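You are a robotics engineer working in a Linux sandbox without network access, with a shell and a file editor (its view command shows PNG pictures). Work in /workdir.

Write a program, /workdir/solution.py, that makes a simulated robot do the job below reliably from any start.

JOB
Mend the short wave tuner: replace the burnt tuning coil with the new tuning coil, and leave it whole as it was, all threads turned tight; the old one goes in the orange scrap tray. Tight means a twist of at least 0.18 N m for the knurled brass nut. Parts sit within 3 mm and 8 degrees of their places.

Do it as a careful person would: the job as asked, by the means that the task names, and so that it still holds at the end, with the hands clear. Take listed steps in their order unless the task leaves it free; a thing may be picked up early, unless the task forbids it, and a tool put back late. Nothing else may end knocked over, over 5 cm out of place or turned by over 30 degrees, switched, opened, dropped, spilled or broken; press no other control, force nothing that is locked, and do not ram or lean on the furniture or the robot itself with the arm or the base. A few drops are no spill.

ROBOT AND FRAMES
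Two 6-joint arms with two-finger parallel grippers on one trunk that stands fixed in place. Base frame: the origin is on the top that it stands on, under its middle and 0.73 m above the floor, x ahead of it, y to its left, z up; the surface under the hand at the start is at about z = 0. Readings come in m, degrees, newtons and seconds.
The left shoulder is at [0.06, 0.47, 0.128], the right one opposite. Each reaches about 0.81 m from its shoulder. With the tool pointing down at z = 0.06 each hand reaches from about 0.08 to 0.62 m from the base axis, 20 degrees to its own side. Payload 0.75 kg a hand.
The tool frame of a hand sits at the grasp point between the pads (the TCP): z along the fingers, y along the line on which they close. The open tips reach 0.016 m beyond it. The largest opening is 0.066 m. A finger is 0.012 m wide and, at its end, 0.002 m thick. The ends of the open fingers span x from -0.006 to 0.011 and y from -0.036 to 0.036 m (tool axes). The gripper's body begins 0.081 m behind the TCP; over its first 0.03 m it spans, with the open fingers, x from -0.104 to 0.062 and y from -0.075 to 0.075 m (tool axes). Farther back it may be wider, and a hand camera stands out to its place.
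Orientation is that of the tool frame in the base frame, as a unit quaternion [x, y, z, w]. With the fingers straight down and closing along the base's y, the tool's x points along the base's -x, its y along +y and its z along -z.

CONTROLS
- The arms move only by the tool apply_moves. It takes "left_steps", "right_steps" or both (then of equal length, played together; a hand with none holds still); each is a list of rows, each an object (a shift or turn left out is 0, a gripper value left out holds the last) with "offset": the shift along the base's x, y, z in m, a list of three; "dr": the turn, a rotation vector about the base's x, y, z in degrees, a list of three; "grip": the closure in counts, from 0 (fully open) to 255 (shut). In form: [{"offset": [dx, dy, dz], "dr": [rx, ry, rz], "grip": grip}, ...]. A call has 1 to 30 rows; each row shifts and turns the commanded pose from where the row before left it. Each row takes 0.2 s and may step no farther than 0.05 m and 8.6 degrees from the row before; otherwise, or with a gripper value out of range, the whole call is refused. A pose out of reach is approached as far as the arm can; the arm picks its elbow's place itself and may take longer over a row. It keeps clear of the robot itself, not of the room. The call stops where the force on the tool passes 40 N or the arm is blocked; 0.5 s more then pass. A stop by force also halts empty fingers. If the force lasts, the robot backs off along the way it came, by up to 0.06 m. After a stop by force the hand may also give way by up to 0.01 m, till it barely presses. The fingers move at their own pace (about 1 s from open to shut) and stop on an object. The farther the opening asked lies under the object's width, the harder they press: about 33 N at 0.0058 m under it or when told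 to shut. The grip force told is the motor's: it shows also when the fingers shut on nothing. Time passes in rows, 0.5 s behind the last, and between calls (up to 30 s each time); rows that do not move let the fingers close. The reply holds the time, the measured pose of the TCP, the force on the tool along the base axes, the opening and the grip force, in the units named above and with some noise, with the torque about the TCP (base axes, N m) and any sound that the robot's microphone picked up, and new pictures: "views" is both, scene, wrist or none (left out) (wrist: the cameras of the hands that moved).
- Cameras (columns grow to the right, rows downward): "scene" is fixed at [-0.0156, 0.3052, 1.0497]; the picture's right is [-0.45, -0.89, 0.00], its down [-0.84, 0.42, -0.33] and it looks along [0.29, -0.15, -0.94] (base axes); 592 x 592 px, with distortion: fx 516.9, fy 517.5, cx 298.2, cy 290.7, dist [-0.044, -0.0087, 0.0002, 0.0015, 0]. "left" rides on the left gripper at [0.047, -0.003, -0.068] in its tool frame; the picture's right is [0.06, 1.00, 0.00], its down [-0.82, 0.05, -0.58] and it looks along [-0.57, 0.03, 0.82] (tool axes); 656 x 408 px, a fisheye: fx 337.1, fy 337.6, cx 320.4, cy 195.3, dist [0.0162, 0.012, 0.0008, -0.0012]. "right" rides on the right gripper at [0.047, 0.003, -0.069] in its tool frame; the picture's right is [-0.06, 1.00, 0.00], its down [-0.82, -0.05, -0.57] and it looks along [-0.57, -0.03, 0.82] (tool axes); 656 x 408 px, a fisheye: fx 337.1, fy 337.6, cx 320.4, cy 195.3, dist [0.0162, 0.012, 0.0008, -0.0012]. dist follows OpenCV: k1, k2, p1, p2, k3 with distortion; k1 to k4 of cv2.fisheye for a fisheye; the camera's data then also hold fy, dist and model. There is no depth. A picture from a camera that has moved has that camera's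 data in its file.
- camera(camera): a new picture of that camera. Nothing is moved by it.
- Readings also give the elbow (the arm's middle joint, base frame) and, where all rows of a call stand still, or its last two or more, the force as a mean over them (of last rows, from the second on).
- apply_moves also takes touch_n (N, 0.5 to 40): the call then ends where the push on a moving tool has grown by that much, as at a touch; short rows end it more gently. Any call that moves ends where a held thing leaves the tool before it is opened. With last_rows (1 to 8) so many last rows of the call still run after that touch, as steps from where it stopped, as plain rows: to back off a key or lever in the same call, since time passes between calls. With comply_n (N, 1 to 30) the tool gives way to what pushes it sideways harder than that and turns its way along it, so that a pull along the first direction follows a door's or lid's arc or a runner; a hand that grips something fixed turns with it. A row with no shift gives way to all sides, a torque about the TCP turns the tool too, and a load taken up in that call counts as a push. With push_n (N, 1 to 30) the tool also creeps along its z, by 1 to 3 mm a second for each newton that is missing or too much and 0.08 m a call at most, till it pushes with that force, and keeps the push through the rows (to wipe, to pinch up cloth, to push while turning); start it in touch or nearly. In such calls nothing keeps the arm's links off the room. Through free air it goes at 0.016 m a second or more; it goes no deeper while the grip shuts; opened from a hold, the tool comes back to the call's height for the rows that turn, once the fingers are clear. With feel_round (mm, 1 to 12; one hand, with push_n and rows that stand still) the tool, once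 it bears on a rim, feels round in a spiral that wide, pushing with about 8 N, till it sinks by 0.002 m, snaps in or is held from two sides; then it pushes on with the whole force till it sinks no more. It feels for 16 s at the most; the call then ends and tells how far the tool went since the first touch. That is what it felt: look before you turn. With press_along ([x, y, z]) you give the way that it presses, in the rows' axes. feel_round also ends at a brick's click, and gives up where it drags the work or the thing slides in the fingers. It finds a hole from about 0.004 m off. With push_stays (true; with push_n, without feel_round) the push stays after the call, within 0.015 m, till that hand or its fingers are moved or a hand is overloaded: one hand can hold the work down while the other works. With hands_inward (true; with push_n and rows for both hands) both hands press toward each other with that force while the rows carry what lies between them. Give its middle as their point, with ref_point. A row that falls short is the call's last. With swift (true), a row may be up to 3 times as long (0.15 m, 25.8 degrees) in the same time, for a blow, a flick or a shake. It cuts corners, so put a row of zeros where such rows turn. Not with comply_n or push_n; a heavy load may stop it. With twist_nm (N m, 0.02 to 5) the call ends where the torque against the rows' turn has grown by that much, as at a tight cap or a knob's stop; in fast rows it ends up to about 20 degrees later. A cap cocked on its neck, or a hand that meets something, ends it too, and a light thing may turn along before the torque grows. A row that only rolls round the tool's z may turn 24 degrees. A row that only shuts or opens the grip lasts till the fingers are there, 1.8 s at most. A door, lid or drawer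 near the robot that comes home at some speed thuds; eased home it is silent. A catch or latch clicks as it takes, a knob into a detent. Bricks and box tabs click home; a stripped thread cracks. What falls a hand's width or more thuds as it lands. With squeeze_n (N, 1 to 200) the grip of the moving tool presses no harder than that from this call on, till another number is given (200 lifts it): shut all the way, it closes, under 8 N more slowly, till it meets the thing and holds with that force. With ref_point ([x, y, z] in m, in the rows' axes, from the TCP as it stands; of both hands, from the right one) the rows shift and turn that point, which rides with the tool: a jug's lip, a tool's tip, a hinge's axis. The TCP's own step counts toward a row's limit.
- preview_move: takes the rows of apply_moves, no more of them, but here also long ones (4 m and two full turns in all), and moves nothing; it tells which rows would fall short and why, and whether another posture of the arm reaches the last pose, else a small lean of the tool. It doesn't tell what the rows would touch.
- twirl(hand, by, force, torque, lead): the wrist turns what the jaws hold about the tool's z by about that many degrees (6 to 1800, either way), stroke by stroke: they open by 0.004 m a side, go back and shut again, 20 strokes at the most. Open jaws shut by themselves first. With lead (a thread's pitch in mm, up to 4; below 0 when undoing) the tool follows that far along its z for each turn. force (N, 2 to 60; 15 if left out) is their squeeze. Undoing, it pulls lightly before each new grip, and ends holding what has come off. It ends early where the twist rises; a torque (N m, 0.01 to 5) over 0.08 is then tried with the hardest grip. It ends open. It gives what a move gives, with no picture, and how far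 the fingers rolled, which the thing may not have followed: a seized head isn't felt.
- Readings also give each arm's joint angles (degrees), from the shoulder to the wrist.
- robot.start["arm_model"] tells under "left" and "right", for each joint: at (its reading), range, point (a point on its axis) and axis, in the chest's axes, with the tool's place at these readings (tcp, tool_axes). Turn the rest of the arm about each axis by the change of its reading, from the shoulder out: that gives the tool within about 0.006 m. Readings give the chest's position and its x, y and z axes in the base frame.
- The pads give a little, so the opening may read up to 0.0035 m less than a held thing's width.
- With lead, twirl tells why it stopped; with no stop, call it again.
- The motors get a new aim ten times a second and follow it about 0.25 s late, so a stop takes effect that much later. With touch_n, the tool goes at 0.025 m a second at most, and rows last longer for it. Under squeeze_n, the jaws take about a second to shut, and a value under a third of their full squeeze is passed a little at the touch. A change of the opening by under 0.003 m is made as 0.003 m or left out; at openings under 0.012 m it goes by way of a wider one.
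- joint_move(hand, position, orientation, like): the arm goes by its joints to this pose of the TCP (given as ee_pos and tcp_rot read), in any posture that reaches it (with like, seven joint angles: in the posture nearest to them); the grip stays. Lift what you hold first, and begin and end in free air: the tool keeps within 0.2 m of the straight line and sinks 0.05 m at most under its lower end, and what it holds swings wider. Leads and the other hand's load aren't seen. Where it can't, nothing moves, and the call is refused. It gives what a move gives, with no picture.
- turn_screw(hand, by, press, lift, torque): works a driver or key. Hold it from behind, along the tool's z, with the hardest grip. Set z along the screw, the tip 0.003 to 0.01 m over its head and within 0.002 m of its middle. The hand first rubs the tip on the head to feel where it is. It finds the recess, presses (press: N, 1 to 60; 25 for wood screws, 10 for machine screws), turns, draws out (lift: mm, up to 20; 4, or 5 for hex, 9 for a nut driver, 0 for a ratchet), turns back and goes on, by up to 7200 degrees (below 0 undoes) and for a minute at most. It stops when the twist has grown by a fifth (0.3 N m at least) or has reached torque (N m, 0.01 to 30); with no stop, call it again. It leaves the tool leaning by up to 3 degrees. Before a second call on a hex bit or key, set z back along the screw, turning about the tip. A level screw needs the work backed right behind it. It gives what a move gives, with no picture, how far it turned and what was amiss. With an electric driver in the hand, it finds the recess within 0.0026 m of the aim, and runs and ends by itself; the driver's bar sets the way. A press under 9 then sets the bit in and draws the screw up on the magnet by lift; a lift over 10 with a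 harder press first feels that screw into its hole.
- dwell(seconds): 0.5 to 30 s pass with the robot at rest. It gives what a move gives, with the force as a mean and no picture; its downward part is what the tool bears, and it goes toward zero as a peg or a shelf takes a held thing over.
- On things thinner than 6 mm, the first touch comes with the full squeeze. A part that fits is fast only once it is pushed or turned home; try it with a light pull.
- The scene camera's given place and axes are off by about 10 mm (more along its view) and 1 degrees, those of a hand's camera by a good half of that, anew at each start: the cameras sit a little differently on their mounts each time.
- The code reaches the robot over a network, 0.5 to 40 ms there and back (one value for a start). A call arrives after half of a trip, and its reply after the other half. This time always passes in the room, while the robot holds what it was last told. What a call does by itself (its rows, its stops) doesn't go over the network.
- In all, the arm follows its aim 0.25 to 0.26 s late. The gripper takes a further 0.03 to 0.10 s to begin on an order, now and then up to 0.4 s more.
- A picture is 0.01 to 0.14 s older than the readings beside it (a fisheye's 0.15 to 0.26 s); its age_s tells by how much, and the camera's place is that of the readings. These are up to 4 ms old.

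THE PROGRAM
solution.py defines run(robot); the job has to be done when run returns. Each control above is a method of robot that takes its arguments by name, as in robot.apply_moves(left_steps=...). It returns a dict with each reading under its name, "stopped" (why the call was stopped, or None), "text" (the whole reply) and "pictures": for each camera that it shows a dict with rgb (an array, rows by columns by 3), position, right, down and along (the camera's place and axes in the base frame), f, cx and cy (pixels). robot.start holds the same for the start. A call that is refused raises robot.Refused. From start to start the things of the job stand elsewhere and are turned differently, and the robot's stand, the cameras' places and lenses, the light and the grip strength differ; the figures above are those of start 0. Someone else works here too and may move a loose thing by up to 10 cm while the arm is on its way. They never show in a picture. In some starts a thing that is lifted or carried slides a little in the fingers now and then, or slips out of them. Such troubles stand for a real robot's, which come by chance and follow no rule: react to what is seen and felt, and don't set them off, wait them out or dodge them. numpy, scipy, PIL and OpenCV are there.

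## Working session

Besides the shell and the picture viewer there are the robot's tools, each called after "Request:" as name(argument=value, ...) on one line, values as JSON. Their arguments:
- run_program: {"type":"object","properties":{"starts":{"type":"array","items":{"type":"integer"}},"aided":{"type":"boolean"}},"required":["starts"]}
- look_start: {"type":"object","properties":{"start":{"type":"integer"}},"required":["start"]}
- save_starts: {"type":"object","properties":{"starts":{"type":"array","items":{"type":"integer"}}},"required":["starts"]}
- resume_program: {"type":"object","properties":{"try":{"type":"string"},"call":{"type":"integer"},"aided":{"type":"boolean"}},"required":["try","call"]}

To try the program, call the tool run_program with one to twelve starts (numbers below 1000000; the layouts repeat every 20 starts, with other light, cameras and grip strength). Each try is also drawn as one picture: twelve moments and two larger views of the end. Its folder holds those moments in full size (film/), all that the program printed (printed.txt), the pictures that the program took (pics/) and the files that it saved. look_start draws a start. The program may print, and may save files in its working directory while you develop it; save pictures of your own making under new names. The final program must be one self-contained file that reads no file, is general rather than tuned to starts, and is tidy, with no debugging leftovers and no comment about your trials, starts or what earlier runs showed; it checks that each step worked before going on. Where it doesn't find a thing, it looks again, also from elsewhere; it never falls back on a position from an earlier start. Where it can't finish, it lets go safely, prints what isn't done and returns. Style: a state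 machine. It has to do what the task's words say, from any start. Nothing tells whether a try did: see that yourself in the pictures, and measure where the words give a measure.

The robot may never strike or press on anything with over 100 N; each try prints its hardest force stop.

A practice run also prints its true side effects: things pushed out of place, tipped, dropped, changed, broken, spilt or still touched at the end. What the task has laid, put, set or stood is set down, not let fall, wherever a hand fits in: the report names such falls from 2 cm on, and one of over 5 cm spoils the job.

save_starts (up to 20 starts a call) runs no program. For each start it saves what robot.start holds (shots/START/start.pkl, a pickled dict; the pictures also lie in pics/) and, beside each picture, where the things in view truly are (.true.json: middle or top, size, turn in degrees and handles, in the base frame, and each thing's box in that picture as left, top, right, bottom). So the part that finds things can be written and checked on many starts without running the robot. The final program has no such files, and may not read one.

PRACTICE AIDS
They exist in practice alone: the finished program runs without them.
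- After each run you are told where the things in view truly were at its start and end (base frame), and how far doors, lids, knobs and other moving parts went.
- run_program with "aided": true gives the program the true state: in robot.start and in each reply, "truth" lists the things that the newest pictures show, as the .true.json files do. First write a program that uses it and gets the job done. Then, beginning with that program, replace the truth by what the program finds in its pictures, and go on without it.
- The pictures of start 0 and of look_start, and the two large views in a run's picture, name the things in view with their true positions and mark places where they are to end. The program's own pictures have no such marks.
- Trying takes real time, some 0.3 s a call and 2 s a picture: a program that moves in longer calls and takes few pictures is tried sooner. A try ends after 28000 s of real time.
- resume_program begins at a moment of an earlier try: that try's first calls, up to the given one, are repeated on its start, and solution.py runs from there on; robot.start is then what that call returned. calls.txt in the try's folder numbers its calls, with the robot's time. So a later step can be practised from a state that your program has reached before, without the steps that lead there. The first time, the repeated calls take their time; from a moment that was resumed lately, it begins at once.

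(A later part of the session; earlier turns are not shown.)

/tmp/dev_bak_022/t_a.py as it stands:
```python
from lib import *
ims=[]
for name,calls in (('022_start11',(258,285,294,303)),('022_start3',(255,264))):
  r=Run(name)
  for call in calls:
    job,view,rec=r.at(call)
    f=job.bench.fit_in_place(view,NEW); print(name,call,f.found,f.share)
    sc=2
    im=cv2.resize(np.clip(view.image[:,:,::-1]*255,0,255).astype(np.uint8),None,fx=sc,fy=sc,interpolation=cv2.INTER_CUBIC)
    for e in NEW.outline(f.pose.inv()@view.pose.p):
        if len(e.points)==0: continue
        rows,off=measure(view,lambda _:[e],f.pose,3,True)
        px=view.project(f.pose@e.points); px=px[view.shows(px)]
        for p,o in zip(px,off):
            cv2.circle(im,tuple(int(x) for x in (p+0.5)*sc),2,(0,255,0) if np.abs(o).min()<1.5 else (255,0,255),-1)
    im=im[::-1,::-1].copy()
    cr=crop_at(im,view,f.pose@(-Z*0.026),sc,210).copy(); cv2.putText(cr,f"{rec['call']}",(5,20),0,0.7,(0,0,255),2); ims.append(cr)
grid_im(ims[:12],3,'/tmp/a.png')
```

```bash
cd /workdir; cat dev/p8_hands.py
```

```text
# ---------------------------------------------------------------- handling

Plan = namedtuple("Plan", "arm grasp pose")
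# Angles between the tool and a part's axis, the handiest first.
TILTS = np.array([0, 15, 25, 35, -55, 55, -48, 48, -62, 62, 90, -90, 72, -72, 108, -108, 125, -125, 140, -140]) * DEG
# Where the mouth of a bore is tried, round the place at which the rod was seen.
TRIES = [np.zeros(3)] + [radius * level(angle * DEG) for radius, count in ((1.5 * MM, 6), (2.9 * MM, 10))
                         for angle in np.arange(count) * 360 / count]


def spins(pose):
    """The turns of a round part about its own axis at which it can be gripped."""
    angles = np.arange(0, 360, 15) if abs(pose.axis[2]) > 0.7 else (0, 180, 20, -20, 160, -160)
    return [pose @ upright(np.zeros(3), angle * DEG) for angle in angles]


def spun_like(pose, other):
    return Pose(pose.p, swing(other.axis, pose.axis) @ other.R)


def opening(part):
    return min(OPENING, 2 * part.radius + 15 * MM)


def backed(tool, part):
    """The tool drawn back from a grip until the fingers are clear of the part."""
    return tool + Z * 0.015 * norm(tool.axis[:2]) - tool.axis * (0.026 if part is NUT else 0.045)


class Hands:
    """Looking for things, taking them, carrying them and putting them on the board or the rod."""

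    def __init__(self, link):
        self.robot = Robot(link)
        self.bench = Bench(self.robot)
        self.resting = set()

    # ---- moving and looking

    def gap(self, arm):
        return clearance(arm, [arm.q], hand_spheres(arm), self.bench.solids())

    def travel(self, arm, pose, alone=True):
        other = self.robot.other(arm)
        if alone and not other.held:
            self.rest(other)
        self.resting.discard(arm)
        goal = arm.posture(pose)
        path = goal is not None and route(arm, goal, self.bench.solids(), other)
        if not path or not self.robot.follow(arm, path, 0.03 if arm.held else 0.04):
            raise Trouble(f"the {arm.name} hand did not get where it had to go")
        if not arm.knows_aim and self.gap(arm) > 0.04:
            self.robot.reset_aim(arm)

    def rest(self, arm):
        if arm not in self.resting:
            self.travel(arm, pointing([0.28, 0.4 * arm.side, 0.2], -0.3 * arm.side), alone=False)
            self.resting.add(arm)

    def look(self, arm):
        view = self.bench.view(self.robot.picture(arm), arm)
        if arm.held:
            self.check_hold(arm)
            self.bench.see_hold(view)
        return view

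    def check_hold(self, arm):
        if not arm.spans(arm.held.part):
            raise Trouble(f"the {arm.held.part.name} has left the fingers")

    def look_at(self, arm, point, away, swung=0.0, lean=0.0):
        """A view of `point`, under the fingertips and `away` from the camera; None if out of reach."""
        spot = Pose(-arm.mount.p - away * (turn(-Y * 19 * DEG) @ Z))
        for more, less in product((0, 12, 24, 36), (1, 0.5)):
            pose = pointing(point, heading(point - arm.shoulder) + swung * less, lean + more * DEG) @ spot
            if strain_of(arm, [pose], OPENING, self.bench.solids()) < 1:
                self.travel(arm, pose)
                if arm.width < OPENING - 4 * MM:
                    self.robot.grip(arm, OPENING)
                view = self.look(arm)
                self.bench.see_board(view)
                return view
        return None

    def views_of(self, known, away):
        """Views of the place where a thing was, then of all parts of the board, the nearest first."""
        middle = np.array([0.35, 0, 0]) if known is None else known
        sweep = sorted((np.array([x, y, 0.02]) for x in (0.22, 0.34, 0.46) for y in (-0.38, -0.13, 0.13, 0.38)),
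                       key=lambda point: norm(point - middle))
        near = [] if known is None else [(known, away, 0.0), (known, away + 0.06, 45 * DEG)]
        for point, away, swung in near + [(point, 0.3, 0.0) for point in sweep]:
            for arm in sorted(self.robot.arms, key=lambda arm: norm(point - arm.shoulder)):
                view = None if arm.held else self.look_at(arm, point, away, swung)
                if view:
                    yield view
                    break

    def find_tuner(self):
        known = self.bench.tuner @ np.array([0, 0.02, 0.08]) if self.bench.survey.knows_tuner else None
        for view in self.views_of(known, 0.22):
            if self.bench.see_tuner(view):
                return view
        raise Trouble("the tuner is nowhere to be seen")

    def find(self, thing, near=None):
        bench = self.bench
        if thing in bench.on_rod and bench.see(self.find_tuner(), thing):
            return
        pose = bench.pose_of(thing)
        for view in self.views_of(near if pose is None else pose.p, 0.2):
            bench.refresh(view, without=thing)
            if bench.see(view, thing):
                return
        bench.forget(thing)
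        raise Trouble(f"the {thing.name} is nowhere to be seen")

    # ---- planning

    def rise(self, part, pose):
        """How far a part has to be lifted from `pose` to be free."""
        on_rod = self.bench.is_on_rod(pose)
        return max(0.0, ROD_TOP + part.length + 15 * MM - pose.p[2]) if on_rod else 0.045

    def best_spin(self, arm, part, grasp, poses, lifting=True):
        """The least strain at which the arm can take or leave the part at one of the poses, and that pose."""
        solids, best = self.bench.solids(part), (np.inf, None)
        for rank, pose in enumerate(poses):
            rise = Z * self.rise(part, pose) * lifting
            for spun in spins(pose):
                tool = spun @ grasp
                strain = strain_of(arm, [tool, backed(tool, part), tool + rise], opening(part), solids)
                best = min(best, (strain + 4 * abs(tool.R[2, 1]) + rank / len(poses), spun), key=lambda pair: pair[0])
            if best[0] < (rank + 1) / len(poses) + 0.5:
                break
        return best

    def plan(self, part, targets=None):
        """An arm and a grasp that suit the part where it is and at one of the targets; or None.

        Without targets the part is to be turned or pressed where it is, with the tool along its axis.
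        """
        pose, best = self.bench.pose_of(part), (np.inf, None)
        beyonds = part.beyonds if abs(pose.axis[2]) < 0.7 else part.beyonds[:1]
        for rank, tilt in enumerate([0.0] if targets is None else TILTS):
            for arm, beyond in product(self.robot.arms, beyonds):
                grasp = part.grasp(tilt, beyond)
                strain, spun = self.best_spin(arm, part, grasp, [pose], targets is not None)
                strain += 0.1 * rank + (beyond - beyonds[0]) / (5 * MM)
                if targets is not None and strain < best[0]:
                    strain += self.best_spin(arm, part, grasp, targets)[0]
                best = min(best, (strain, Plan(arm, grasp, spun)), key=lambda pair: pair[0])
            if best[0] < 0.1 * rank + 1:
                break
        return best[1]

    def standing_room(self, part):
        return [] if part.pins else [part.standing(spot) for spot in self.bench.free_spots(part)]

    def lying_room(self, part):
        """Lying poses at the free places; best are those with the top towards a shoulder, whence it is easily stood up."""
        return [part.lying(spot, heading(min((arm.shoulder - spot for arm in self.robot.arms), key=norm)) + way * DEG)
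                for way in (0, 30, -30, 60, -60, 90, -90, 135, -135, 180) for spot in self.bench.free_spots(part)[:4]]

    # ---- taking and leaving

    def sight(self, arm, part, expected):
        """A close view of a part that should be at `expected`, and the pose that it shows."""
        view = self.look(arm)
        if part in self.bench.on_rod:
            self.bench.see_tuner(view)
        pose = self.bench.see(view, part)
        if pose is None or norm(pose.p - expected.p) > 10 * MM or pose.axis @ expected.axis < np.cos(12 * DEG):
            raise Trouble(f"the {part.name} is not where it was")
        return view, spun_like(Pose(pose.p) if part in self.bench.on_rod else pose, expected)

    def take(self, part, plan, alone=True):
        """Grips the part as planned; returns the last view of it from before."""
        if plan is None:
            raise Trouble(f"no hand can take the {part.name} where it is")
        robot, arm = self.robot, plan.arm
        self.travel(arm, backed(plan.pose @ plan.grasp, part), alone)
        if abs(arm.width - opening(part)) > 3 * MM:
            robot.grip(arm, opening(part))
        view, pose = self.sight(arm, part, plan.pose)
        robot.go(arm, pose @ plan.grasp + Z * 2 * MM, 0.012)
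        self.close_on(arm, part, pose, plan.grasp)
        return view, pose

    def close_on(self, arm, part, pose, grasp):
        self.robot.settle(arm, pose @ grasp, across=0.8 * MM, height=1.2 * MM, angle=1.5 * DEG, tries=7)
        if norm(arm.tool.p - pose @ grasp.p) > 3.5 * MM:
            raise Trouble(f"the fingers do not get round the {part.name}")
        self.robot.grip(arm, 0, part.squeeze)
        if not arm.spans(part):
            raise Trouble(f"the fingers missed the {part.name}")
        arm.held = Hold(part, grasp + Z * (pose.inv() @ arm.tool.p - grasp.p)[2])
        if part in self.bench.on_rod:
            self.bench.survey.loosen(1 * MM, 0.5 * DEG)
        self.bench.forget(part)

    def lift(self, arm):
        start = arm.tool
        rise = self.rise(arm.held.part, load_pose(arm))
        for _ in range(3):
            if rise < 7 * MM or self.robot.feel(arm, start.p[2] + 7 * MM - arm.tool.p[2]):
                break
            self.check_hold(arm)
            self.robot.exert(arm, np.zeros(3), rows=2)
        else:
            raise Trouble(f"the {arm.held.part.name} does not come free")
        self.robot.go(arm, start + Z * rise, 0.012, free=False)
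        return self.look(arm)

    def release(self, arm):
        part, pose = arm.held.part, load_pose(arm)
        self.robot.exert(arm, np.zeros(3), rows=2)
        self.robot.grip(arm, opening(part))
        arm.held = None
        self.bench.note(part, pose)
        if part in self.bench.on_rod:
            self.bench.survey.loosen(1 * MM, 0.5 * DEG)

    def let_go(self, arm):
        part = arm.held.part
        self.release(arm)
        self.robot.go(arm, backed(arm.tool, part), 0.015, free=False)

    def spin_for(self, arm, targets):
        part, grasp = arm.held
        for spare in (0, 5 * MM):
            _, pose = self.best_spin(arm, part, grasp, [target + Z * spare for target in targets])
            if pose is not None:
                return pose - Z * spare
        raise Trouble(f"the {arm.name} hand cannot put the {part.name} down as it holds it")

    def lower(self, arm, pose):
        """Lowers the held part until it rests at about `pose`; tells how much higher it stays."""
        if load_pose(arm).p[2] > pose.p[2] + 6 * MM:
            self.robot.go(arm, pose @ arm.held.grasp + Z * 4 * MM, 0.01, free=False)
        self.robot.feel(arm, min(pose.p[2] - load_pose(arm).p[2], 0) - 6 * MM)
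        return load_pose(arm).p[2] - pose.p[2]

    def set_down(self, arm, targets):
        """Sets the held part down at one of the poses that `targets()` gives, looking once more from above."""
        for _ in range(4):
            pose = self.spin_for(arm, targets())
            self.travel(arm, pose @ arm.held.grasp + Z * 0.045)
            self.bench.refresh(self.look(arm))
            target = min(targets(), key=lambda target: norm(target.p - pose.p), default=None)
            if target and norm(target.p - pose.p) < 8 * MM and (load_pose(arm).axis @ pose.axis) > np.cos(8 * DEG):
                if self.lower(arm, spun_like(target, pose)) > 12 * MM:
                    raise Trouble(f"something is in the way of the {arm.held.part.name}")
                return self.let_go(arm)
        raise Trouble(f"the place for the {arm.held.part.name} does not stay put")

    def park(self, arm):
        part, grasp = arm.held
        stands = self.best_spin(arm, part, grasp, [pose + Z * 5 * MM for pose in self.standing_room(part)])[1]
        self.set_down(arm, lambda: self.standing_room(part) if stands else self.lying_room(part))

    def put_aside(self, part):
        plan = self.plan(part, self.standing_room(part)) or self.plan(part, self.lying_room(part))
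        self.take(part, plan)
        self.lift(plan.arm)
        self.park(plan.arm)

    def look_past_load(self, arm, tool, view):
        """Sights the rod from as near the pose `tool` as the held part and the fingers allow, if they do."""
        tuner, solids = self.bench.tuner, self.bench.solids()
        rod = tuner @ np.vstack([ring(6 * MM, z, None, 6).points for z in (ROD_TOP, ROD_TOP - 10 * MM)])
        case = tuner @ np.vstack([edges.points for edges in TUNER.outline(tuner.inv() @ (tool @ arm.mount.p))])
        for shift in sorted(grid(X * 0.012, Y * 0.012, 9), key=norm):
            seen_from = view.tool @ (tool + shift).inv()
            if (view.shows(view.project(seen_from @ rod)).all() and view.shows(view.project(seen_from @ case)).sum() > 25
                    and strain_of(arm, [tool + shift], arm.width, solids) < np.inf):
                self.travel(arm, tool + shift)
                if not self.bench.see_tuner(self.look(arm)):
                    raise Trouble("the tuner is not where it was")
                return
        self.travel(arm, tool)

    def slip_on(self, arm, view):
        """Lowers the held part over the rod as far as it goes by itself."""
        robot, bench, part = self.robot, self.bench, arm.held.part
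        spun = self.spin_for(arm, [bench.tuner + Z * part.loose])
        above = Z * self.rise(part, spun)
        self.look_past_load(arm, spun @ arm.held.grasp + above, view)
        if norm((bench.tuner.p - spun.p)[:2]) > 15 * MM:
            raise Trouble("the tuner has moved")
        loose = Pose(bench.tuner.p + Z * part.loose, spun.R)
        robot.go(arm, loose @ arm.held.grasp + above, 0.012)
        entry = loose + Z * (ROD_TOP + part.mouth - part.loose)
        for count, offset in enumerate(TRIES):
            if count % 3 == 0:
                robot.go(arm, entry @ arm.held.grasp + offset + Z * 4 * MM, 0.012, free=False)
                self.look(arm)
            goal, mouth = entry @ arm.held.grasp + offset, arm.held.grasp.inv() @ (-Z * part.mouth)
            robot.go(arm, goal + Z * 2.5 * MM, 0.006, free=False)
            robot.settle(arm, goal + Z * 2.5 * MM, across=0.35 * MM, height=1.3 * MM, angle=0.8 * DEG, point=mouth, tries=6)
            robot.feel(arm, ROD_TOP - 5 * MM - (arm.tool @ mouth)[2], mouth)
            self.check_hold(arm)
            if (arm.tool @ mouth)[2] < ROD_TOP - 3 * MM:
                self.look(arm)
                return self.lower(arm, loose + offset / 2)
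        raise Trouble(f"the {part.name} does not go over the rod")
```

```bash
cd /workdir; cat dev/p9_job.py; cat dev/build.sh dev/x8.py
```

```text
# ---------------------------------------------------------------- the job

STROKE_END = 145 * DEG
HOLD_SPOT, FINGERTIP = np.array([0, -0.039, DECK]), np.array([0.004, 0, 0.017])
# Twists on the nut beyond the wrist's own friction, in N m: aimed at, and accepted if the pads slip first.
AIMED_TWIST, LEAST_TWIST = 0.28, 0.23
SEAT_STIFFNESS = 0.03 / DEG


class Job(Hands):
    """The state machine: each state looks, acts and returns the next state."""

    def __init__(self, link):
        super().__init__(link)
        self.plugged = BURNT
        self.turns = 0.0
        self.twists = []
        self.interrupted, self.dropped_at = None, None

    def run(self):
        state, troubles, in_a_row = self.survey, 0, 0
        for _ in range(150):
            try:
                state, in_a_row = state(), 0
            except (Trouble, self.robot.link.Refused) as trouble:
                print(f"Trouble in {state.__doc__}: {trouble}")
                troubles, in_a_row = troubles + 1, in_a_row + 1
                if state != self.recover:
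                    self.interrupted = state
                state = self.recover
            if state is None:
                return print("The tuner is mended.")
            if troubles > 20 or in_a_row > 4:
                break
        self.give_up(self.interrupted if state == self.recover else state)

    def give_up(self, state):
        for arm in self.robot.arms:
            for action in (self.free_hand, self.put_down_here, self.rest):
                try:
                    action(arm)
                except (Trouble, self.robot.link.Refused) as trouble:
                    print(f"Trouble in leaving off: {trouble}")
        print(f"Not done: {state.__doc__}, and the steps after it.")

    def put_down_here(self, arm):
        """Lowers what the hand holds, as it hangs, on to whatever is below."""
        if arm.held:
            for _ in range(8):
                self.robot.go(arm, arm.tool - Z * max(0, self.gap(arm) - 8 * MM), 0.012)
            self.robot.feel(arm, -0.02)
            self.let_go(arm)

    def free_hand(self, arm):
        """Puts down what the hand still holds, and draws it back from whatever it is near."""
        robot, bench = self.robot, self.bench
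        if arm.held and not arm.spans(arm.held.part):
            self.dropped_at, arm.held = arm.tool.p * [1, 1, 0] + Z * 0.03, None
        if arm.held:
            part, pose = arm.held.part, load_pose(arm)
            if bench.is_on_rod(pose) and pose.p[2] < ROD_TOP + part.mouth - 3 * MM:
                self.lower(arm, Pose([*pose.p[:2], min(pose.p[2], part.loose)], pose.R))
                self.let_go(arm)
            else:
                if self.gap(arm) < 12 * MM:
                    self.lift(arm)
                self.park(arm)
        elif self.gap(arm) < 12 * MM:
            if arm.width > 3 * MM:
                robot.grip(arm, arm.width + 12 * MM)
            robot.go(arm, backed(arm.tool, CAN), 0.015, free=False)

    def recover(self):
        """getting the hands free and finding what is lost"""
        self.bench.survey.loosen()
        self.resting.clear()
        for arm in sorted(self.robot.arms, key=lambda arm: not arm.held):
            self.free_hand(arm)
        if self.interrupted != self.survey:
            for part in (CAN, NUT, BURNT, NEW):
                if self.bench.pose_of(part) is None:
                    self.find(part, self.dropped_at)
        return self.interrupted

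    def survey(self):
        """finding the tuner, the tray and the new coil"""
        bench = self.bench
        for arm in self.robot.arms:
            view = bench.view(self.robot.link.start["pictures"][arm.name], arm)
            bench.survey.see_fingers(view)
            bench.see_board(view)
            bench.see_tuner(view)
        if not bench.survey.knows_tuner:
            self.find_tuner()
        bench.board[:] = [[np.inf], [-np.inf]]
        for arm in self.robot.arms:
            for swung, lean, away in ((0, 10, 0.25), (35, 15, 0.17), (-35, 30, 0.17)):
                view = self.look_at(arm, bench.tuner @ np.array([0, 0.01, 0.09]), away, swung * DEG, lean * DEG)
                if view and not bench.see_tuner(view):
                    raise Trouble("the tuner is not where it was")
        for thing, side in ((TRAY, -0.24), (NEW, 0.26)):
            for view in self.views_of(bench.tuner @ (Y * side), 0.27):
                bench.see(view, STAND)
                if bench.see(view, thing):
                    break
            else:
                raise Trouble(f"the {thing.name} is nowhere to be seen")
        return self.take_off_nut

    def grip_nut(self):
        plan = self.plan(NUT)
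        self.take(NUT, plan)
        return plan.arm

    def regrip_nut(self, arm, way):
        """Lets go of the nut, rolls back to where a stroke in direction `way` begins, and grips again."""
        robot, grasp = self.robot, NUT.grasp(0.0, NUT.beyonds[0])
        place = load_pose(arm).p
        self.release(arm)
        robot.roll(arm, -way * STROKE_END - arm.rolled)
        _, nut = self.sight(arm, NUT, Pose(place, (arm.tool @ grasp.inv()).R))
        self.close_on(arm, NUT, nut, grasp)
        return nut.p[2]

    def take_off_nut(self):
        """taking off the nut"""
        robot = self.robot
        self.find(NUT)
        if self.bench.is_parked(NUT):
            return self.take_off_can
        if NUT not in self.bench.on_rod:
            self.put_aside(NUT)
            return self.take_off_nut
        arm = self.grip_nut()
        for _ in range(14):
            height = self.regrip_nut(arm, -1)
            robot.roll(arm, -STROKE_END - arm.rolled, 14 * DEG)
            self.check_hold(arm)
            if height > NUT.loose - 2.5 * MM and robot.feel(arm, 5 * MM):
                self.lift(arm)
                self.park(arm)
                return self.take_off_nut
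        raise Trouble("the nut does not come off")

    def take_off_can(self):
        """taking off the can"""
        self.find(CAN)
        if self.bench.is_parked(CAN):
            return self.unplug_burnt_coil
        self.put_aside(CAN)
        return self.take_off_can

    def plan_unplugging(self):
        """A hand and its pose for holding the tuner down, and a plan for the other hand to pull."""
        bench, best = self.bench, (np.inf, None)
        spot, coil = bench.tuner @ HOLD_SPOT, bench.pose_of(BURNT)
        for holder in self.robot.arms:
            puller, holds, pulls = self.robot.other(holder), [], []
            for swung, lean, roll in product((-30, -15, 0, 15, 30), (35, 45), (-160, 0, 160)):
                pose = (pointing(spot, heading(spot - holder.shoulder) + swung * DEG, lean * DEG)
                        @ Pose(R=turn(Z * roll * DEG)) @ Pose(-FINGERTIP))
                strain = strain_of(holder, [pose + Z * 5 * MM, backed(pose, BURNT)], 0, bench.solids())
                if strain < np.inf:
                    holds.append((strain + (lean - 35) / 20, pose, hand_cloud(holder, [pose], 0)))
            for tilt, spun in product((20, 28, 36), spins(coil)):
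                grasp = BURNT.grasp(tilt * DEG, BURNT.beyonds[0])
                tools = [spun @ grasp, backed(spun @ grasp, BURNT), spun @ grasp + Z * 0.045]
                strain = strain_of(puller, tools, opening(BURNT), bench.solids(BURNT))
                if strain < np.inf:
                    pulls.append((strain + tilt / 40, Plan(puller, grasp, spun), hand_cloud(puller, tools, opening(BURNT))))
            for hold, pull in product(holds, pulls):
                gap = cloud_gap(hold[2], pull[2])
                strain = hold[0] + pull[0] + (max(0, 30 * MM - gap) / (10 * MM)) ** 2 if gap > 8 * MM else np.inf
                best = min(best, (strain, (holder, hold[1], pull[1])), key=lambda pair: pair[0])
        if best[1] is None:
            raise Trouble("the two hands have no room at the tuner")
        return best[1]

    def hold_tuner_down(self, arm, pose):
        robot = self.robot
        self.travel(arm, backed(pose, BURNT))
        robot.grip(arm, 0, 30)
        robot.go(arm, pose + Z * 5 * MM, 0.012)
        robot.settle(arm, pose + Z * 4 * MM, across=1 * MM, height=2 * MM, tries=3)
        if robot.feel(arm, -12 * MM, FINGERTIP) or not robot.exert(arm, -Z * 21, FINGERTIP, rows=8):
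            raise Trouble("the hand does not come to rest on the tuner")
        self.bench.survey.loosen(1 * MM, 0.5 * DEG)

    def unplug_burnt_coil(self):
        """pulling the burnt coil out of its socket"""
        robot = self.robot
        if self.plugged is not BURNT:
            return self.scrap_burnt_coil
        self.find(BURNT)
        holder, pose, plan = self.plan_unplugging()
        self.hold_tuner_down(holder, pose)
        self.take(BURNT, plan, alone=False)
        arm, start, holding = plan.arm, plan.arm.tool, holder.tool
        inward = unit((arm.shoulder - start.p) * [1, 1, 0])
        for force in range(4, 42, 2):
            pulled = robot.exert(arm, force * (Z + 0.15 * inward), rows=2)
            self.check_hold(arm)
            if "pop" in robot.heard or arm.tool.p[2] - start.p[2] > 5 * MM + 3 * max(0, holder.tool.p[2] - holding.p[2]):
                self.plugged = None
            if self.plugged is None or not pulled or holder.tool.p[2] > holding.p[2] + 3 * MM:
                break
        if arm.tool.p[2] > start.p[2] + 14 * MM:
            robot.go(arm, start + Z * 10 * MM, 0.006, free=False)
        self.let_go(arm)
        robot.go(holder, backed(holder.tool, BURNT), 0.01, free=False)
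        self.bench.survey.loosen()
        if self.plugged:
            raise Trouble("the burnt coil does not come out")
        return self.scrap_burnt_coil

    def scrap_places(self):
        tray = self.bench.places[TRAY]
        return [BURNT.lying(tray.p * [1, 1, 0] + Z * TRAY_FLOOR, heading(tray.R[:, 1]) + way * DEG)
                for way in (0, 180, 25, -25, 155, 205, 60, -60, 120, 240)]

    def scrap_burnt_coil(self):
        """putting the burnt coil in the scrap tray"""
        self.find(BURNT)
        if self.bench.is_in_tray(BURNT):
            return self.lay_on_new_coil
        self.find(TRAY)
        plan = self.plan(BURNT, self.scrap_places())
        if plan is None:
            self.put_aside(BURNT)
        else:
            self.take(BURNT, plan)
            self.lift(plan.arm)
            self.set_down(plan.arm, self.scrap_places)
        return self.scrap_burnt_coil

    def lay_on(self, part):
        """Tells whether a part is well down on the rod; if not, brings it there or to a handier place."""
        self.find(part)
        if self.bench.on_rod.get(part, np.inf) < part.loose + 2.8 * MM:
            return True
        plan = self.plan(part, [self.bench.tuner + Z * part.loose])
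        if plan is None:
            self.put_aside(part)
        else:
            self.take(part, plan)
            self.slip_on(plan.arm, self.lift(plan.arm))
            self.let_go(plan.arm)
        return False

    def lay_on_new_coil(self):
        """putting the new coil on the rod"""
        return self.plug_new_coil if self.lay_on(NEW) else self.lay_on_new_coil

    def align_pins(self, arm, view, coil):
        """Turns the held coil until the stripe over its pins runs along the tuner, as the socket does."""
        for _ in range(4):
            stripe = stripe_heading(view, coil)
            if stripe is None:
                raise Trouble("the coil's stripe is not to be seen")
            miss = wrap(stripe - heading(self.bench.tuner.R[:, 1]), np.pi)
            if abs(miss) < 2 * DEG:
                return
            self.robot.roll(arm, miss, 10 * DEG)
            view, coil = self.look(arm), load_pose(arm)
            view.uncover()

    def plug_new_coil(self):
        """pressing the new coil into its socket"""
        robot = self.robot
        if self.plugged is NEW:
            return self.put_on_can
        if not self.lay_on(NEW):
            return self.plug_new_coil
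        plan = self.plan(NEW)
        view, coil = self.take(NEW, plan)
        arm = plan.arm
        self.align_pins(arm, view, coil)
        for wiggle in np.array([0, 3, -6, 9, -12, 16, -20]) * DEG:
            robot.roll(arm, wiggle, 3 * DEG)
            robot.feel(arm, -12 * MM)
            if load_pose(arm).p[2] < NEW.home + 4.5 * MM:
                break
        else:
            raise Trouble("the coil's pins do not find their holes")
        for force in range(8, 42, 2):
            if not robot.exert(arm, -Z * force, rows=2) or "snap" in robot.heard:
                break
        if "snap" in robot.heard or not robot.feel(arm, 4 * MM):
            self.plugged = NEW
        self.let_go(arm)
        if self.plugged is not NEW:
            raise Trouble("the new coil does not hold in its socket")
        return self.put_on_can

    def put_on_can(self):
        """putting the can back"""
        return self.lay_on_nut if self.lay_on(CAN) else self.put_on_can

    def lay_on_nut(self):
        """putting the nut on the rod"""
        self.turns = 0.0
        return self.tighten_nut if self.lay_on(NUT) else self.lay_on_nut

    def screw_on(self, arm):
        """One stroke, in steps that shrink as the twist grows; returns the twist that the nut took twice."""
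        robot, begun, place = self.robot, arm.rolled, arm.tool.p
        robot.exert(arm, -Z * 1)
        step, loaded, taken = 3 * DEG, 0.0, [0.0, 0.0]
        while (arm.rolled < STROKE_END and taken[-2] < AIMED_TWIST and loaded < 16 * DEG
               and norm((arm.tool.p - place)[:2]) < 5 * MM):
            robot.roll(arm, step)
            self.check_hold(arm)
            self.twists.append(arm.twist)
            twist = arm.twist - min(np.median(self.twists), 0.13)
            taken, loaded = sorted(taken + [twist]), loaded + step * (twist > LEAST_TWIST)
            step = np.clip((AIMED_TWIST + 0.03 - twist) / SEAT_STIFFNESS, 1.5 * DEG, 9 * DEG)
        self.turns += (arm.rolled - begun) / (2 * np.pi)
        return taken[-2]

    def tighten_nut(self):
        """screwing the nut tight"""
        if NUT not in self.bench.on_rod:
            return self.lay_on_nut
        arm = self.grip_nut()
        for _ in range(14):
            self.regrip_nut(arm, 1)
            twist = self.screw_on(arm)
            if twist > LEAST_TWIST:
                print(f"The nut took {twist:.2f} N m after {self.turns:.1f} turns.")
                self.let_go(arm)
                return self.check_work
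        self.lift(arm)
        raise Trouble("the nut does not get tight")

    def check_work(self):
        """checking the work"""
        bench = self.bench
        self.find(NUT)
        if not bench.is_home(NUT, 3 * MM if self.turns > 4.5 else 1.7 * MM):
            return self.take_off_nut
        for arm in self.robot.arms:
            self.rest(arm)
        return None


def run(robot):
    Job(robot).run()
#!/bin/bash
# usage: build.sh [extra files]; concatenates the parts into solution.py
cd /workdir
cat dev/p[0-9]*.py "$@" > solution.py
python3 -c "import ast;ast.parse(open('solution.py').read())" && wc -l solution.py


# ======================= experiment: parts laid down wrongly =======================
_TILTS = TILTS
DONE = set()
def mischief(job, part, stages):
    global TILTS
    b = job.bench
    for stage in stages:
        job.find(part)
        TILTS = np.array([40, -40, 45, -45, 50, -50, 55, -55, 130, -130, 135, -135, 140, -140, 125, -125]) * DEG
        targets = (lambda: job.lying_room(part)) if stage == "lie" else (lambda: [Pose(s, turn(Y * np.pi)) for s in b.free_spots(part)])
        plan = job.plan(part, targets())
        TILTS = _TILTS
        say("MISCHIEF", part.name, stage)
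        job.take(part, plan); job.lift(plan.arm); job.set_down(plan.arm, targets)
        near = part.middle(b.places[part]); b.forget(part); job.find(part, near)
def hook(name, part, stages):
    orig = getattr(Job, name)
    def f(self):
        if name not in DONE:
            DONE.add(name); mischief(self, part, stages)
        return orig(self)
    f.__doc__ = orig.__doc__
    setattr(Job, name, f)
hook("put_on_can", CAN, ["lie", "invert"])
hook("lay_on_nut", NUT, ["lie", "invert"])
```

View /tmp/a.png

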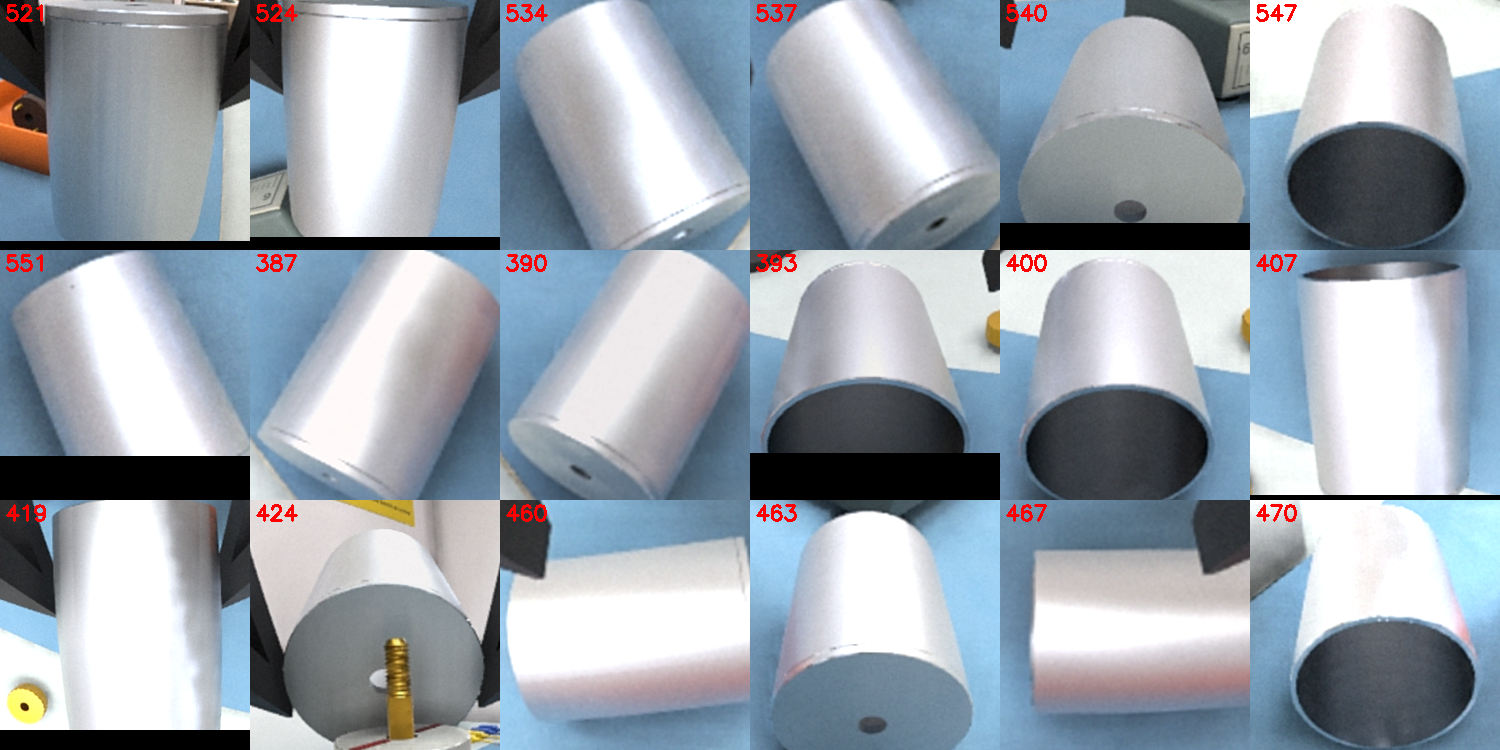

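```bash
cd /workdir; cat dev/t_a.py; cat dev/debug.py; cat dev/lib.py
```

```text
from lib import *
ims=[]
for name,calls in (('023_start12',(521,524,534,537,540,547,551)),('023_start15',(387,390,393,400,407,419,424,460,463,467,470))):
  r=Run(name)
  for call in calls:
    job,view,rec=r.at(call)
    t=[t for t in (rec['truth'] or []) if 'screening' in t['name']]
    c=np.array(t[0]['centre']); sc=max(0.8,min(2.5,9*norm(view.pose.p-c)))
    im=draw(view,lambda e:[],Pose(),sc=sc)
    cr=crop_at(im,view,c,sc,125).copy(); cv2.putText(cr,f"{rec['call']}",(5,20),0,0.7,(0,0,255),2); ims.append(cr)
grid_im(ims,6,'/tmp/a.png')


# ======================= dev logging only =======================
import pickle, traceback, time
np.set_printoptions(precision=1, suppress=True, linewidth=200)
LOG, VIEWS, CALLS = [], [], []


def say(*a):
    LOG.append(f"{len(CALLS):4d} " + " ".join(str(x) for x in a))


def md(d):
    return np.r_[d[:3] * 1e3, d[3:] / DEG]


class Logged:
    def __init__(self, link):
        self.link, self.start, self.Refused = link, link.start, link.Refused
        self.truth = None

    def __getattr__(self, name):
        def call(**k):
            r = getattr(self.link, name)(**k)
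            CALLS.append((name, k, {x: y for x, y in r.items() if x not in ("pictures",)}))
            if name == "camera": self.truth = r.get("truth")
            extra = [l for l in r["text"].split("\n") if not l.startswith(("time_s", "left_", "right_", "chest", "left joints", "right joints", "truth", "head pan")) and name != "camera"]
            if extra: say("!!", extra)
            return r
        return call


def wrap_method(cls, name, after, before=None):
    orig = getattr(cls, name)
    def f(self, *a, **k):
        if before: before(self, *a, **k)
        r = orig(self, *a, **k)
        if after: after(self, r, *a, **k)
        return r
    f.__name__, f.__doc__ = orig.__name__, orig.__doc__
    setattr(cls, name, f)


FITS = []
_fit = fit
def fit(views, outline, *a, **k):
    f = _fit(views, outline, *a, **k); FITS.append(f); return f
_best = best_fit
def best_fit(*a, **k):
    f = _best(*a, **k); FITS.append(f); return f

TRUE = {NUT: "knurled brass nut", CAN: "screening can", NEW: "new tuning coil", BURNT: "burnt tuning coil", TRAY: "orange scrap tray", TUNER: "tuner case", STAND: ""}
JOB = []
def true_of(thing):
    for t in JOB[0].robot.link.truth or []:
        if t["name"] == TRUE[thing] and "centre" in t: return t
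def vs_truth(thing, pose):
    t = true_of(thing)
    if not t or pose is None: return ""
    c = pose @ (-Z * thing.length / 2) if isinstance(thing, Part) else pose @ np.array([0, 0.04 * (thing is TUNER), t["centre"][2]])
    return f"err {(c - t['centre']) * 1e3} tilt {np.arccos(np.clip(pose.axis[2], -1, 1)) / DEG:.0f}/{t['tilt']}"
_pl = plausible
def plausible(f): FITS.append(f); return _pl(f)
def lastfit():
    return f"{FITS[-1].found}/{FITS[-1].share:.2f}" if FITS else "-"
def on_view(self, v, pic, arm):
    VIEWS.append(dict(call=len(CALLS), arm=arm.name, pic=pic, q=arm.q, width=arm.width, errors=arm.errors, gain=v.gain, tuner=(self.tuner.p, self.tuner.R),
                      on_rod={p.name: z for p, z in self.on_rod.items()}, places={p.name: (x.p, x.R) for p, x in self.places.items()},
                      held=arm.held and (arm.held.part.name, arm.held.grasp.p, arm.held.grasp.R), truth=JOB[0].robot.link.truth))
    say("view", len(VIEWS) - 1, arm.name)
wrap_method(Bench, "view", on_view)
wrap_method(Bench, "see", lambda s, r, v, t, **k: say("  see", t.name, lastfit(), None if r is None else (r.p * 1e3), "rod" if t in s.on_rod else "", vs_truth(t, r)), lambda *a, **k: FITS.clear())
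PRE = {}
def pre_tuner(s, v): FITS.clear(); PRE["t"] = v.pose.inv() @ (s.tuner @ (Z * ROD_TOP))
wrap_method(Bench, "see_tuner", lambda s, r, v: say("  tuner", r, len(FITS), lastfit(), "rod moved in view", v.pose.R @ (v.pose.inv() @ (s.tuner @ (Z * ROD_TOP)) - PRE["t"]) * 1e3, vs_truth(TUNER, s.tuner)), pre_tuner)
def pre_hold(s, v): FITS.clear(); PRE["h"] = v.arm.held.grasp
wrap_method(Bench, "see_hold", lambda s, r, v: say("  hold", r, len(FITS), lastfit(), "change", md(v.arm.held.grasp.inv().change_from(PRE["h"].inv())), vs_truth(v.arm.held.part, load_pose(v.arm))), pre_hold)
def state_of(arm):
    o = f"{arm.name[0]} w {arm.width * 1e3:.1f} up {arm.upthrust:.1f} tw {arm.twist:.2f}"
    p = load_pose(arm) if arm.held else arm.tool
    return o + f" {'load' if arm.held else 'tool'} {(JOB[0].bench.tuner.inv() @ p).p * 1e3}"
wrap_method(Hands, "plan", lambda s, r, part, *a, **k: say("plan", part.name, r and (r.arm.name, round(np.arctan2(r.grasp.axis[0], -r.grasp.axis[2]) / DEG), r.arm.posture(r.pose @ r.grasp) / DEG)))
wrap_method(Hands, "close_on", lambda s, r, arm, *a: say("gripped", state_of(arm)))
wrap_method(Hands, "lower", lambda s, r, arm, *a: say("lowered", f"{r * 1e3:.1f}", state_of(arm)))
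wrap_method(Robot, "reset_aim", lambda s, r, arm: say("  reset aim", arm.slack / DEG))
wrap_method(Robot, "exert", lambda s, r, arm, force, *a, **k: say("  exert", force, state_of(arm)))
wrap_method(Robot, "roll", lambda s, r, arm, angle, *a, **k: say("  roll", round(angle / DEG, 1), state_of(arm)))
wrap_method(Robot, "feel", lambda s, r, arm, rise, *a, **k: say("  feel", round(rise * 1e3, 1), r, len(CALLS) - PRE["f"], state_of(arm)), lambda *a, **k: PRE.update(f=len(CALLS)))
wrap_method(Robot, "settle", lambda s, r, arm, *a, **k: say("  settle", r, len(CALLS) - PRE["s"], md(a[0].change_from(arm.tool))), lambda *a, **k: PRE.update(s=len(CALLS)))
for _n in [n for n, f in vars(Job).items() if callable(f) and f.__doc__ and f.__doc__[0].islower()]:
    wrap_method(Job, _n, None, lambda s, *a, n=_n: say("STATE", n))
_stripe = stripe_heading
def stripe_heading(v, p):
    r = _stripe(v, p); say("  stripe", r and round(r / DEG, 1)); return r
_print = print
def print(*a):
    say("PRINT", *a); _print(len(CALLS), *a)


def run(robot):
    job = Job(Logged(robot)); JOB.append(job)
    try:
        job.run()
    except Exception:
        print(traceback.format_exc()[-900:])
    finally:
        open("log.txt", "w").write("\n".join(LOG) + "\n")
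        pickle.dump(dict(start=robot.start, views=VIEWS, calls=CALLS), open("views.pkl", "wb"))
import glob,sys,pickle
sys.path.insert(0,'/workdir/dev')
src=''.join(open(f).read() for f in sorted(glob.glob('/workdir/dev/p[0-9]*.py')))
open('/tmp/sol_all.py','w').write(src)
exec(compile(src,'/tmp/sol_all.py','exec'))
from mont import mont
np.set_printoptions(precision=2,suppress=True,linewidth=200)
class Link:
    def __init__(s,start): s.start=start
def draw(view,outline,pose,sc=1,flip=True,im=None,col=(0,255,0)):
    if im is None:
        im=cv2.resize(np.clip(view.image[:,:,::-1]*255,0,255).astype(np.uint8),None,fx=sc,fy=sc,interpolation=cv2.INTER_CUBIC)
    for e in outline(pose.inv()@view.pose.p):
        if len(e.points)==0: continue
        px=view.project(pose@e.points); ok=view.shows(px)
        for p,o in zip(px,ok): cv2.circle(im,tuple(int(x) for x in np.clip((p+0.5)*sc-0.5,-1e4,1e4)*16),14,col if o else (0,0,255),-1,cv2.LINE_AA,4)
    return im[::-1,::-1].copy() if flip else im
def mmdeg(d): return np.r_[d[:3]*1e3,d[3:]/DEG]
def fit_dims(groups,model,P,prior=None,iters=6,doubt=None,verbose=True):
    """groups: list of (views,pose). Gauss-Newton over dims P and per-group poses."""
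    P=P.copy(); poses=[g[1] for g in groups]; doubt=spread(5*MM,3*DEG) if doubt is None else doubt
    for it in range(iters):
        reach=[7,7,4,4,3,3,3,3][it]
        n=len(P); H=np.zeros((n+6*len(groups),)*2); b=np.zeros(len(H)); res=[]
        for gi,(views,g0) in enumerate(groups):
            pose=poses[gi]
            for v in views:
                eye=pose.inv()@v.pose.p; E=model(P)(eye)
                dE=[model(P+1e-6*np.eye(n)[k])(eye) for k in range(n)]
                for ei,e in enumerate(E):
                    if len(e.points)==0 or any(len(d[ei].points)!=len(e.points) for d in dE): continue
                    seen=v.shows(v.project(pose@e.points))
                    if not seen.any(): continue
                    rows,off=measure(v,lambda _:[e],pose,reach,True)
                    m=off[np.arange(len(off)),np.abs(off).argmin(1)]; m=np.clip(m,-1e3,1e3)
                    J=np.zeros((len(m),len(H))); J[:,n+6*gi:n+6*gi+6]=rows
                    for k in range(n): J[:,k]=(rows[:,:3]*(((dE[k][ei].points-e.points)/1e-6)[seen]@pose.R.T)).sum(1)
                    w=1/(1+(m/max(0.8,reach/3))**2)**2/0.5**2
                    H+=J.T@(J*w[:,None]); b+=J.T@(w*m); res+=list(m)
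            s=slice(n+6*gi,n+6*gi+6); Pi=np.linalg.inv(doubt); H[s,s]+=Pi; b[s]-=Pi@pose.change_from(g0)
        pr=np.full(n,3*MM) if prior is None else prior
        H[:n,:n]+=np.diag(1/pr**2)
        d=np.linalg.solve(H,b); P+=d[:n]; poses=[p.moved(d[n+6*i:n+6*i+6]) for i,p in enumerate(poses)]
        res=np.array(res)
        if verbose: print(P*1e3,(np.abs(res)<1).mean().round(2),np.median(np.abs(res)).round(2))
    return P,poses
def rep(f,*pairs):
    s=open('/workdir/dev/'+f).read()
    for a,b in pairs:
        assert a in s,(f,a); s=s.replace(a,b)
    open('/workdir/dev/'+f,'w').write(s)

PARTS={p.name:p for p in (NUT,CAN,NEW,BURNT,TRAY,STAND,TUNER)}
class Run:
        s.d=pickle.load(open(f'/workdir/runs/{path}/views.pkl','rb')); s.views=s.d['views']; s.calls=s.d['calls']
    def at(s,call):
        """(job, view, record) as they were just before the view at this call was used"""
        v=min(s.views,key=lambda v:abs(v['call']-call))
        job=Job(Link(s.d['start'])); arm=getattr(job.robot,v['arm']); b=job.bench
        arm.q,arm.width,arm.errors=v['q'],v['width'],v['errors']
        b.survey.tuner=Pose(*v['tuner']); b.survey.knows_tuner=True
        b.on_rod={PARTS[n]:z for n,z in v['on_rod'].items()}; b.places={PARTS[n]:Pose(*x) for n,x in v['places'].items()}
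        if v['held']: arm.held=Hold(PARTS[v['held'][0]],Pose(*v['held'][1:]))
        return job,View(v['pic'],arm,v['gain']),v
def grid_im(ims,cols,path):
    h=max(i.shape[0] for i in ims); w=max(i.shape[1] for i in ims)
    out=np.zeros((h*((len(ims)+cols-1)//cols),w*cols,3),np.uint8)
    for k,i in enumerate(ims): out[h*(k//cols):h*(k//cols)+i.shape[0],w*(k%cols):w*(k%cols)+i.shape[1]]=i
    cv2.imwrite(path,out)
def crop_at(im,v,p,sc,h=220):
    c=(v.size-1-v.project(p))*sc; x,y=int(c[0]),int(c[1]); im=cv2.copyMakeBorder(im,600,600,600,600,0); return im[max(0,y+600-h):y+600+h,max(0,x+600-h):x+600+h]
```

```bash
cd /workdir; dev/L 023_start12 52 72 170; echo ...; dev/L 023_start12 272 292 170; echo; dev/L 023_start15 255 285 200; grep -h '!!' runs/02*/log.txt | cut -c6-200 | sed 's/[0-9.]\+/N/g' | sort | uniq -c | sort -rn | head -20
```

```text
  52   tuner True 1 89/0.74 rod moved in view [-0.1  0.3  0. ] err [-2.6  4.   0. ] tilt 0/0
  52   see nut 66/0.92 [342.3  14.  141.5] rod err [-2.7  4.  -0. ] tilt 1/0
  53   settle True 1 [ 0.2 -0.4  0.7 -0.4  0.7  0.1]
  54 gripped l w 25.2 up 0.5 tw -0.09 load [ -1.1   0.3 141.5]
  55   roll -289.7 l w 25.2 up -0.4 tw -0.06 load [ -0.3   0.9 141.7]
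  56   exert [0. 0. 0.] l w 25.2 up 1.4 tw 0.03 load [ -0.3   0.8 141.7]
  58   roll 289.6 l w 40.1 up -0.6 tw 0.04 tool [ -2.3   1.  148.2]
  60   tuner True 1 108/0.76 rod moved in view [-0.7  0.5  0.2] err [-3.2  4.7  0. ] tilt 0/0
  60   see nut 68/0.94 [342.2  14.2 142.2] rod err [-2.8  4.2 -0.3] tilt 0/0
  67   settle False 7 [-0.6  0.5  3.9  0.2  0.2  0.2]
  67 PRINT Trouble in taking off the nut: the fingers do not get round the nut
  67 STATE recover
  69 STATE take_off_nut
...
 275   see can 86/0.65 [ 242.1 -108.3   82.3]  err [-2.   7.9  0.3] tilt 0/0
 275   see scrap tray 92/0.92 [ 344.8 -226.3    0. ]  err [-0.2  3.7  0. ] tilt 0/0
 275   see burnt coil 70/0.73 [ 339.5 -250.9   35.2]  err [-0.7  2.1  4.5] tilt 89/90
 275 STATE lay_on_new_coil
 279   see coil stand 39/0.95 [334.2 293.7  -0. ]  
 279   see new coil 122/0.88 [373.3 255.6  26.1]  err [-5.4  4.6  0.1] tilt 90/90
 279 plan new coil ('left', -62, array([ 37.6,  33.4,  84.4,  -7.6,  92.4, 123.1]))
 283   see new coil 77/0.89 [446.8 187.9  27.7]  err [-5.6  3.9  0.9] tilt 88/90
 283 PRINT Trouble in putting the new coil on the rod: the new coil is not where it was
 283 STATE recover
 283 STATE lay_on_new_coil
 288   see new coil 128/0.94 [449.  189.6  26.6]  err [-3.8  5.6  0.3] tilt 89/90
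 288 plan new coil ('left', 55, array([ 43.3,  46.3,  61.7, -20.3,  95. , -43.8]))
 292   see new coil 121/0.88 [448.8 190.7  26. ]  err [-3.9  6.7  1.2] tilt 92/90

 257   see new coil 131/0.83 [359.  119.7  26.2]  err [ 2.5 -4.4  0.1] tilt 90/90
 259   settle True 1 [-0.4 -0.4 -0.4 -0.5  0.1  0.4]
 260 gripped l w 31.5 up 2.0 tw -0.00 load [ 13.1 216.   27. ]
 266   feel 7.0 True 6 l w 31.5 up -1.7 tw 0.01 load [ 13.2 215.3  34.1]
 269   hold True 3 92/0.76 change [ 0.3 -0.2  1.5 -0.2 -0.7 -0.5] err [ 1.7 -3.6 -0. ] tilt 91/90
 270 !! ['stopped in row 22 (left hand): the held thing left the tool; the commanded pose is now the measured one']
 270 PRINT Trouble in putting the new coil on the rod: the left hand did not get where it had to go
 270 STATE recover
 272   reset aim [ 0.  -0.4  0.   0.   0.2 -0.1]
 275   see new coil 130/0.82 [ 388.  -199.5   26. ]  err [ 1.5 -4.8  0. ] tilt 90/90
 275 STATE lay_on_new_coil
 278   see new coil 127/0.96 [ 387.  -199.8   26.3]  err [ 0.5 -5.   0.2] tilt 90/90
 278 plan new coil ('right', -62, array([ 48.7,  26.9,  94.2, -23.4,  71.3, 118.4]))
 282   see new coil 129/0.84 [ 387.  -200.    26.2]  err [ 0.5 -5.2  0.1] tilt 90/90
 284   settle True 1 [ 0.5 -0.  -0.  -0.7  0.4  0. ]
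 285 gripped r w 31.5 up 3.4 tw -0.07 load [  40.7 -104.6   25.9]
     10 !! ['heard: snap']
     10 !! ['heard: pop']
      3 !! ['stopped in row N (left hand): the held thing left the tool; the commanded pose is now the measured one']
      2 !! ['stopped in row N (right hand): the held thing left the tool; the commanded pose is now the measured one']
```

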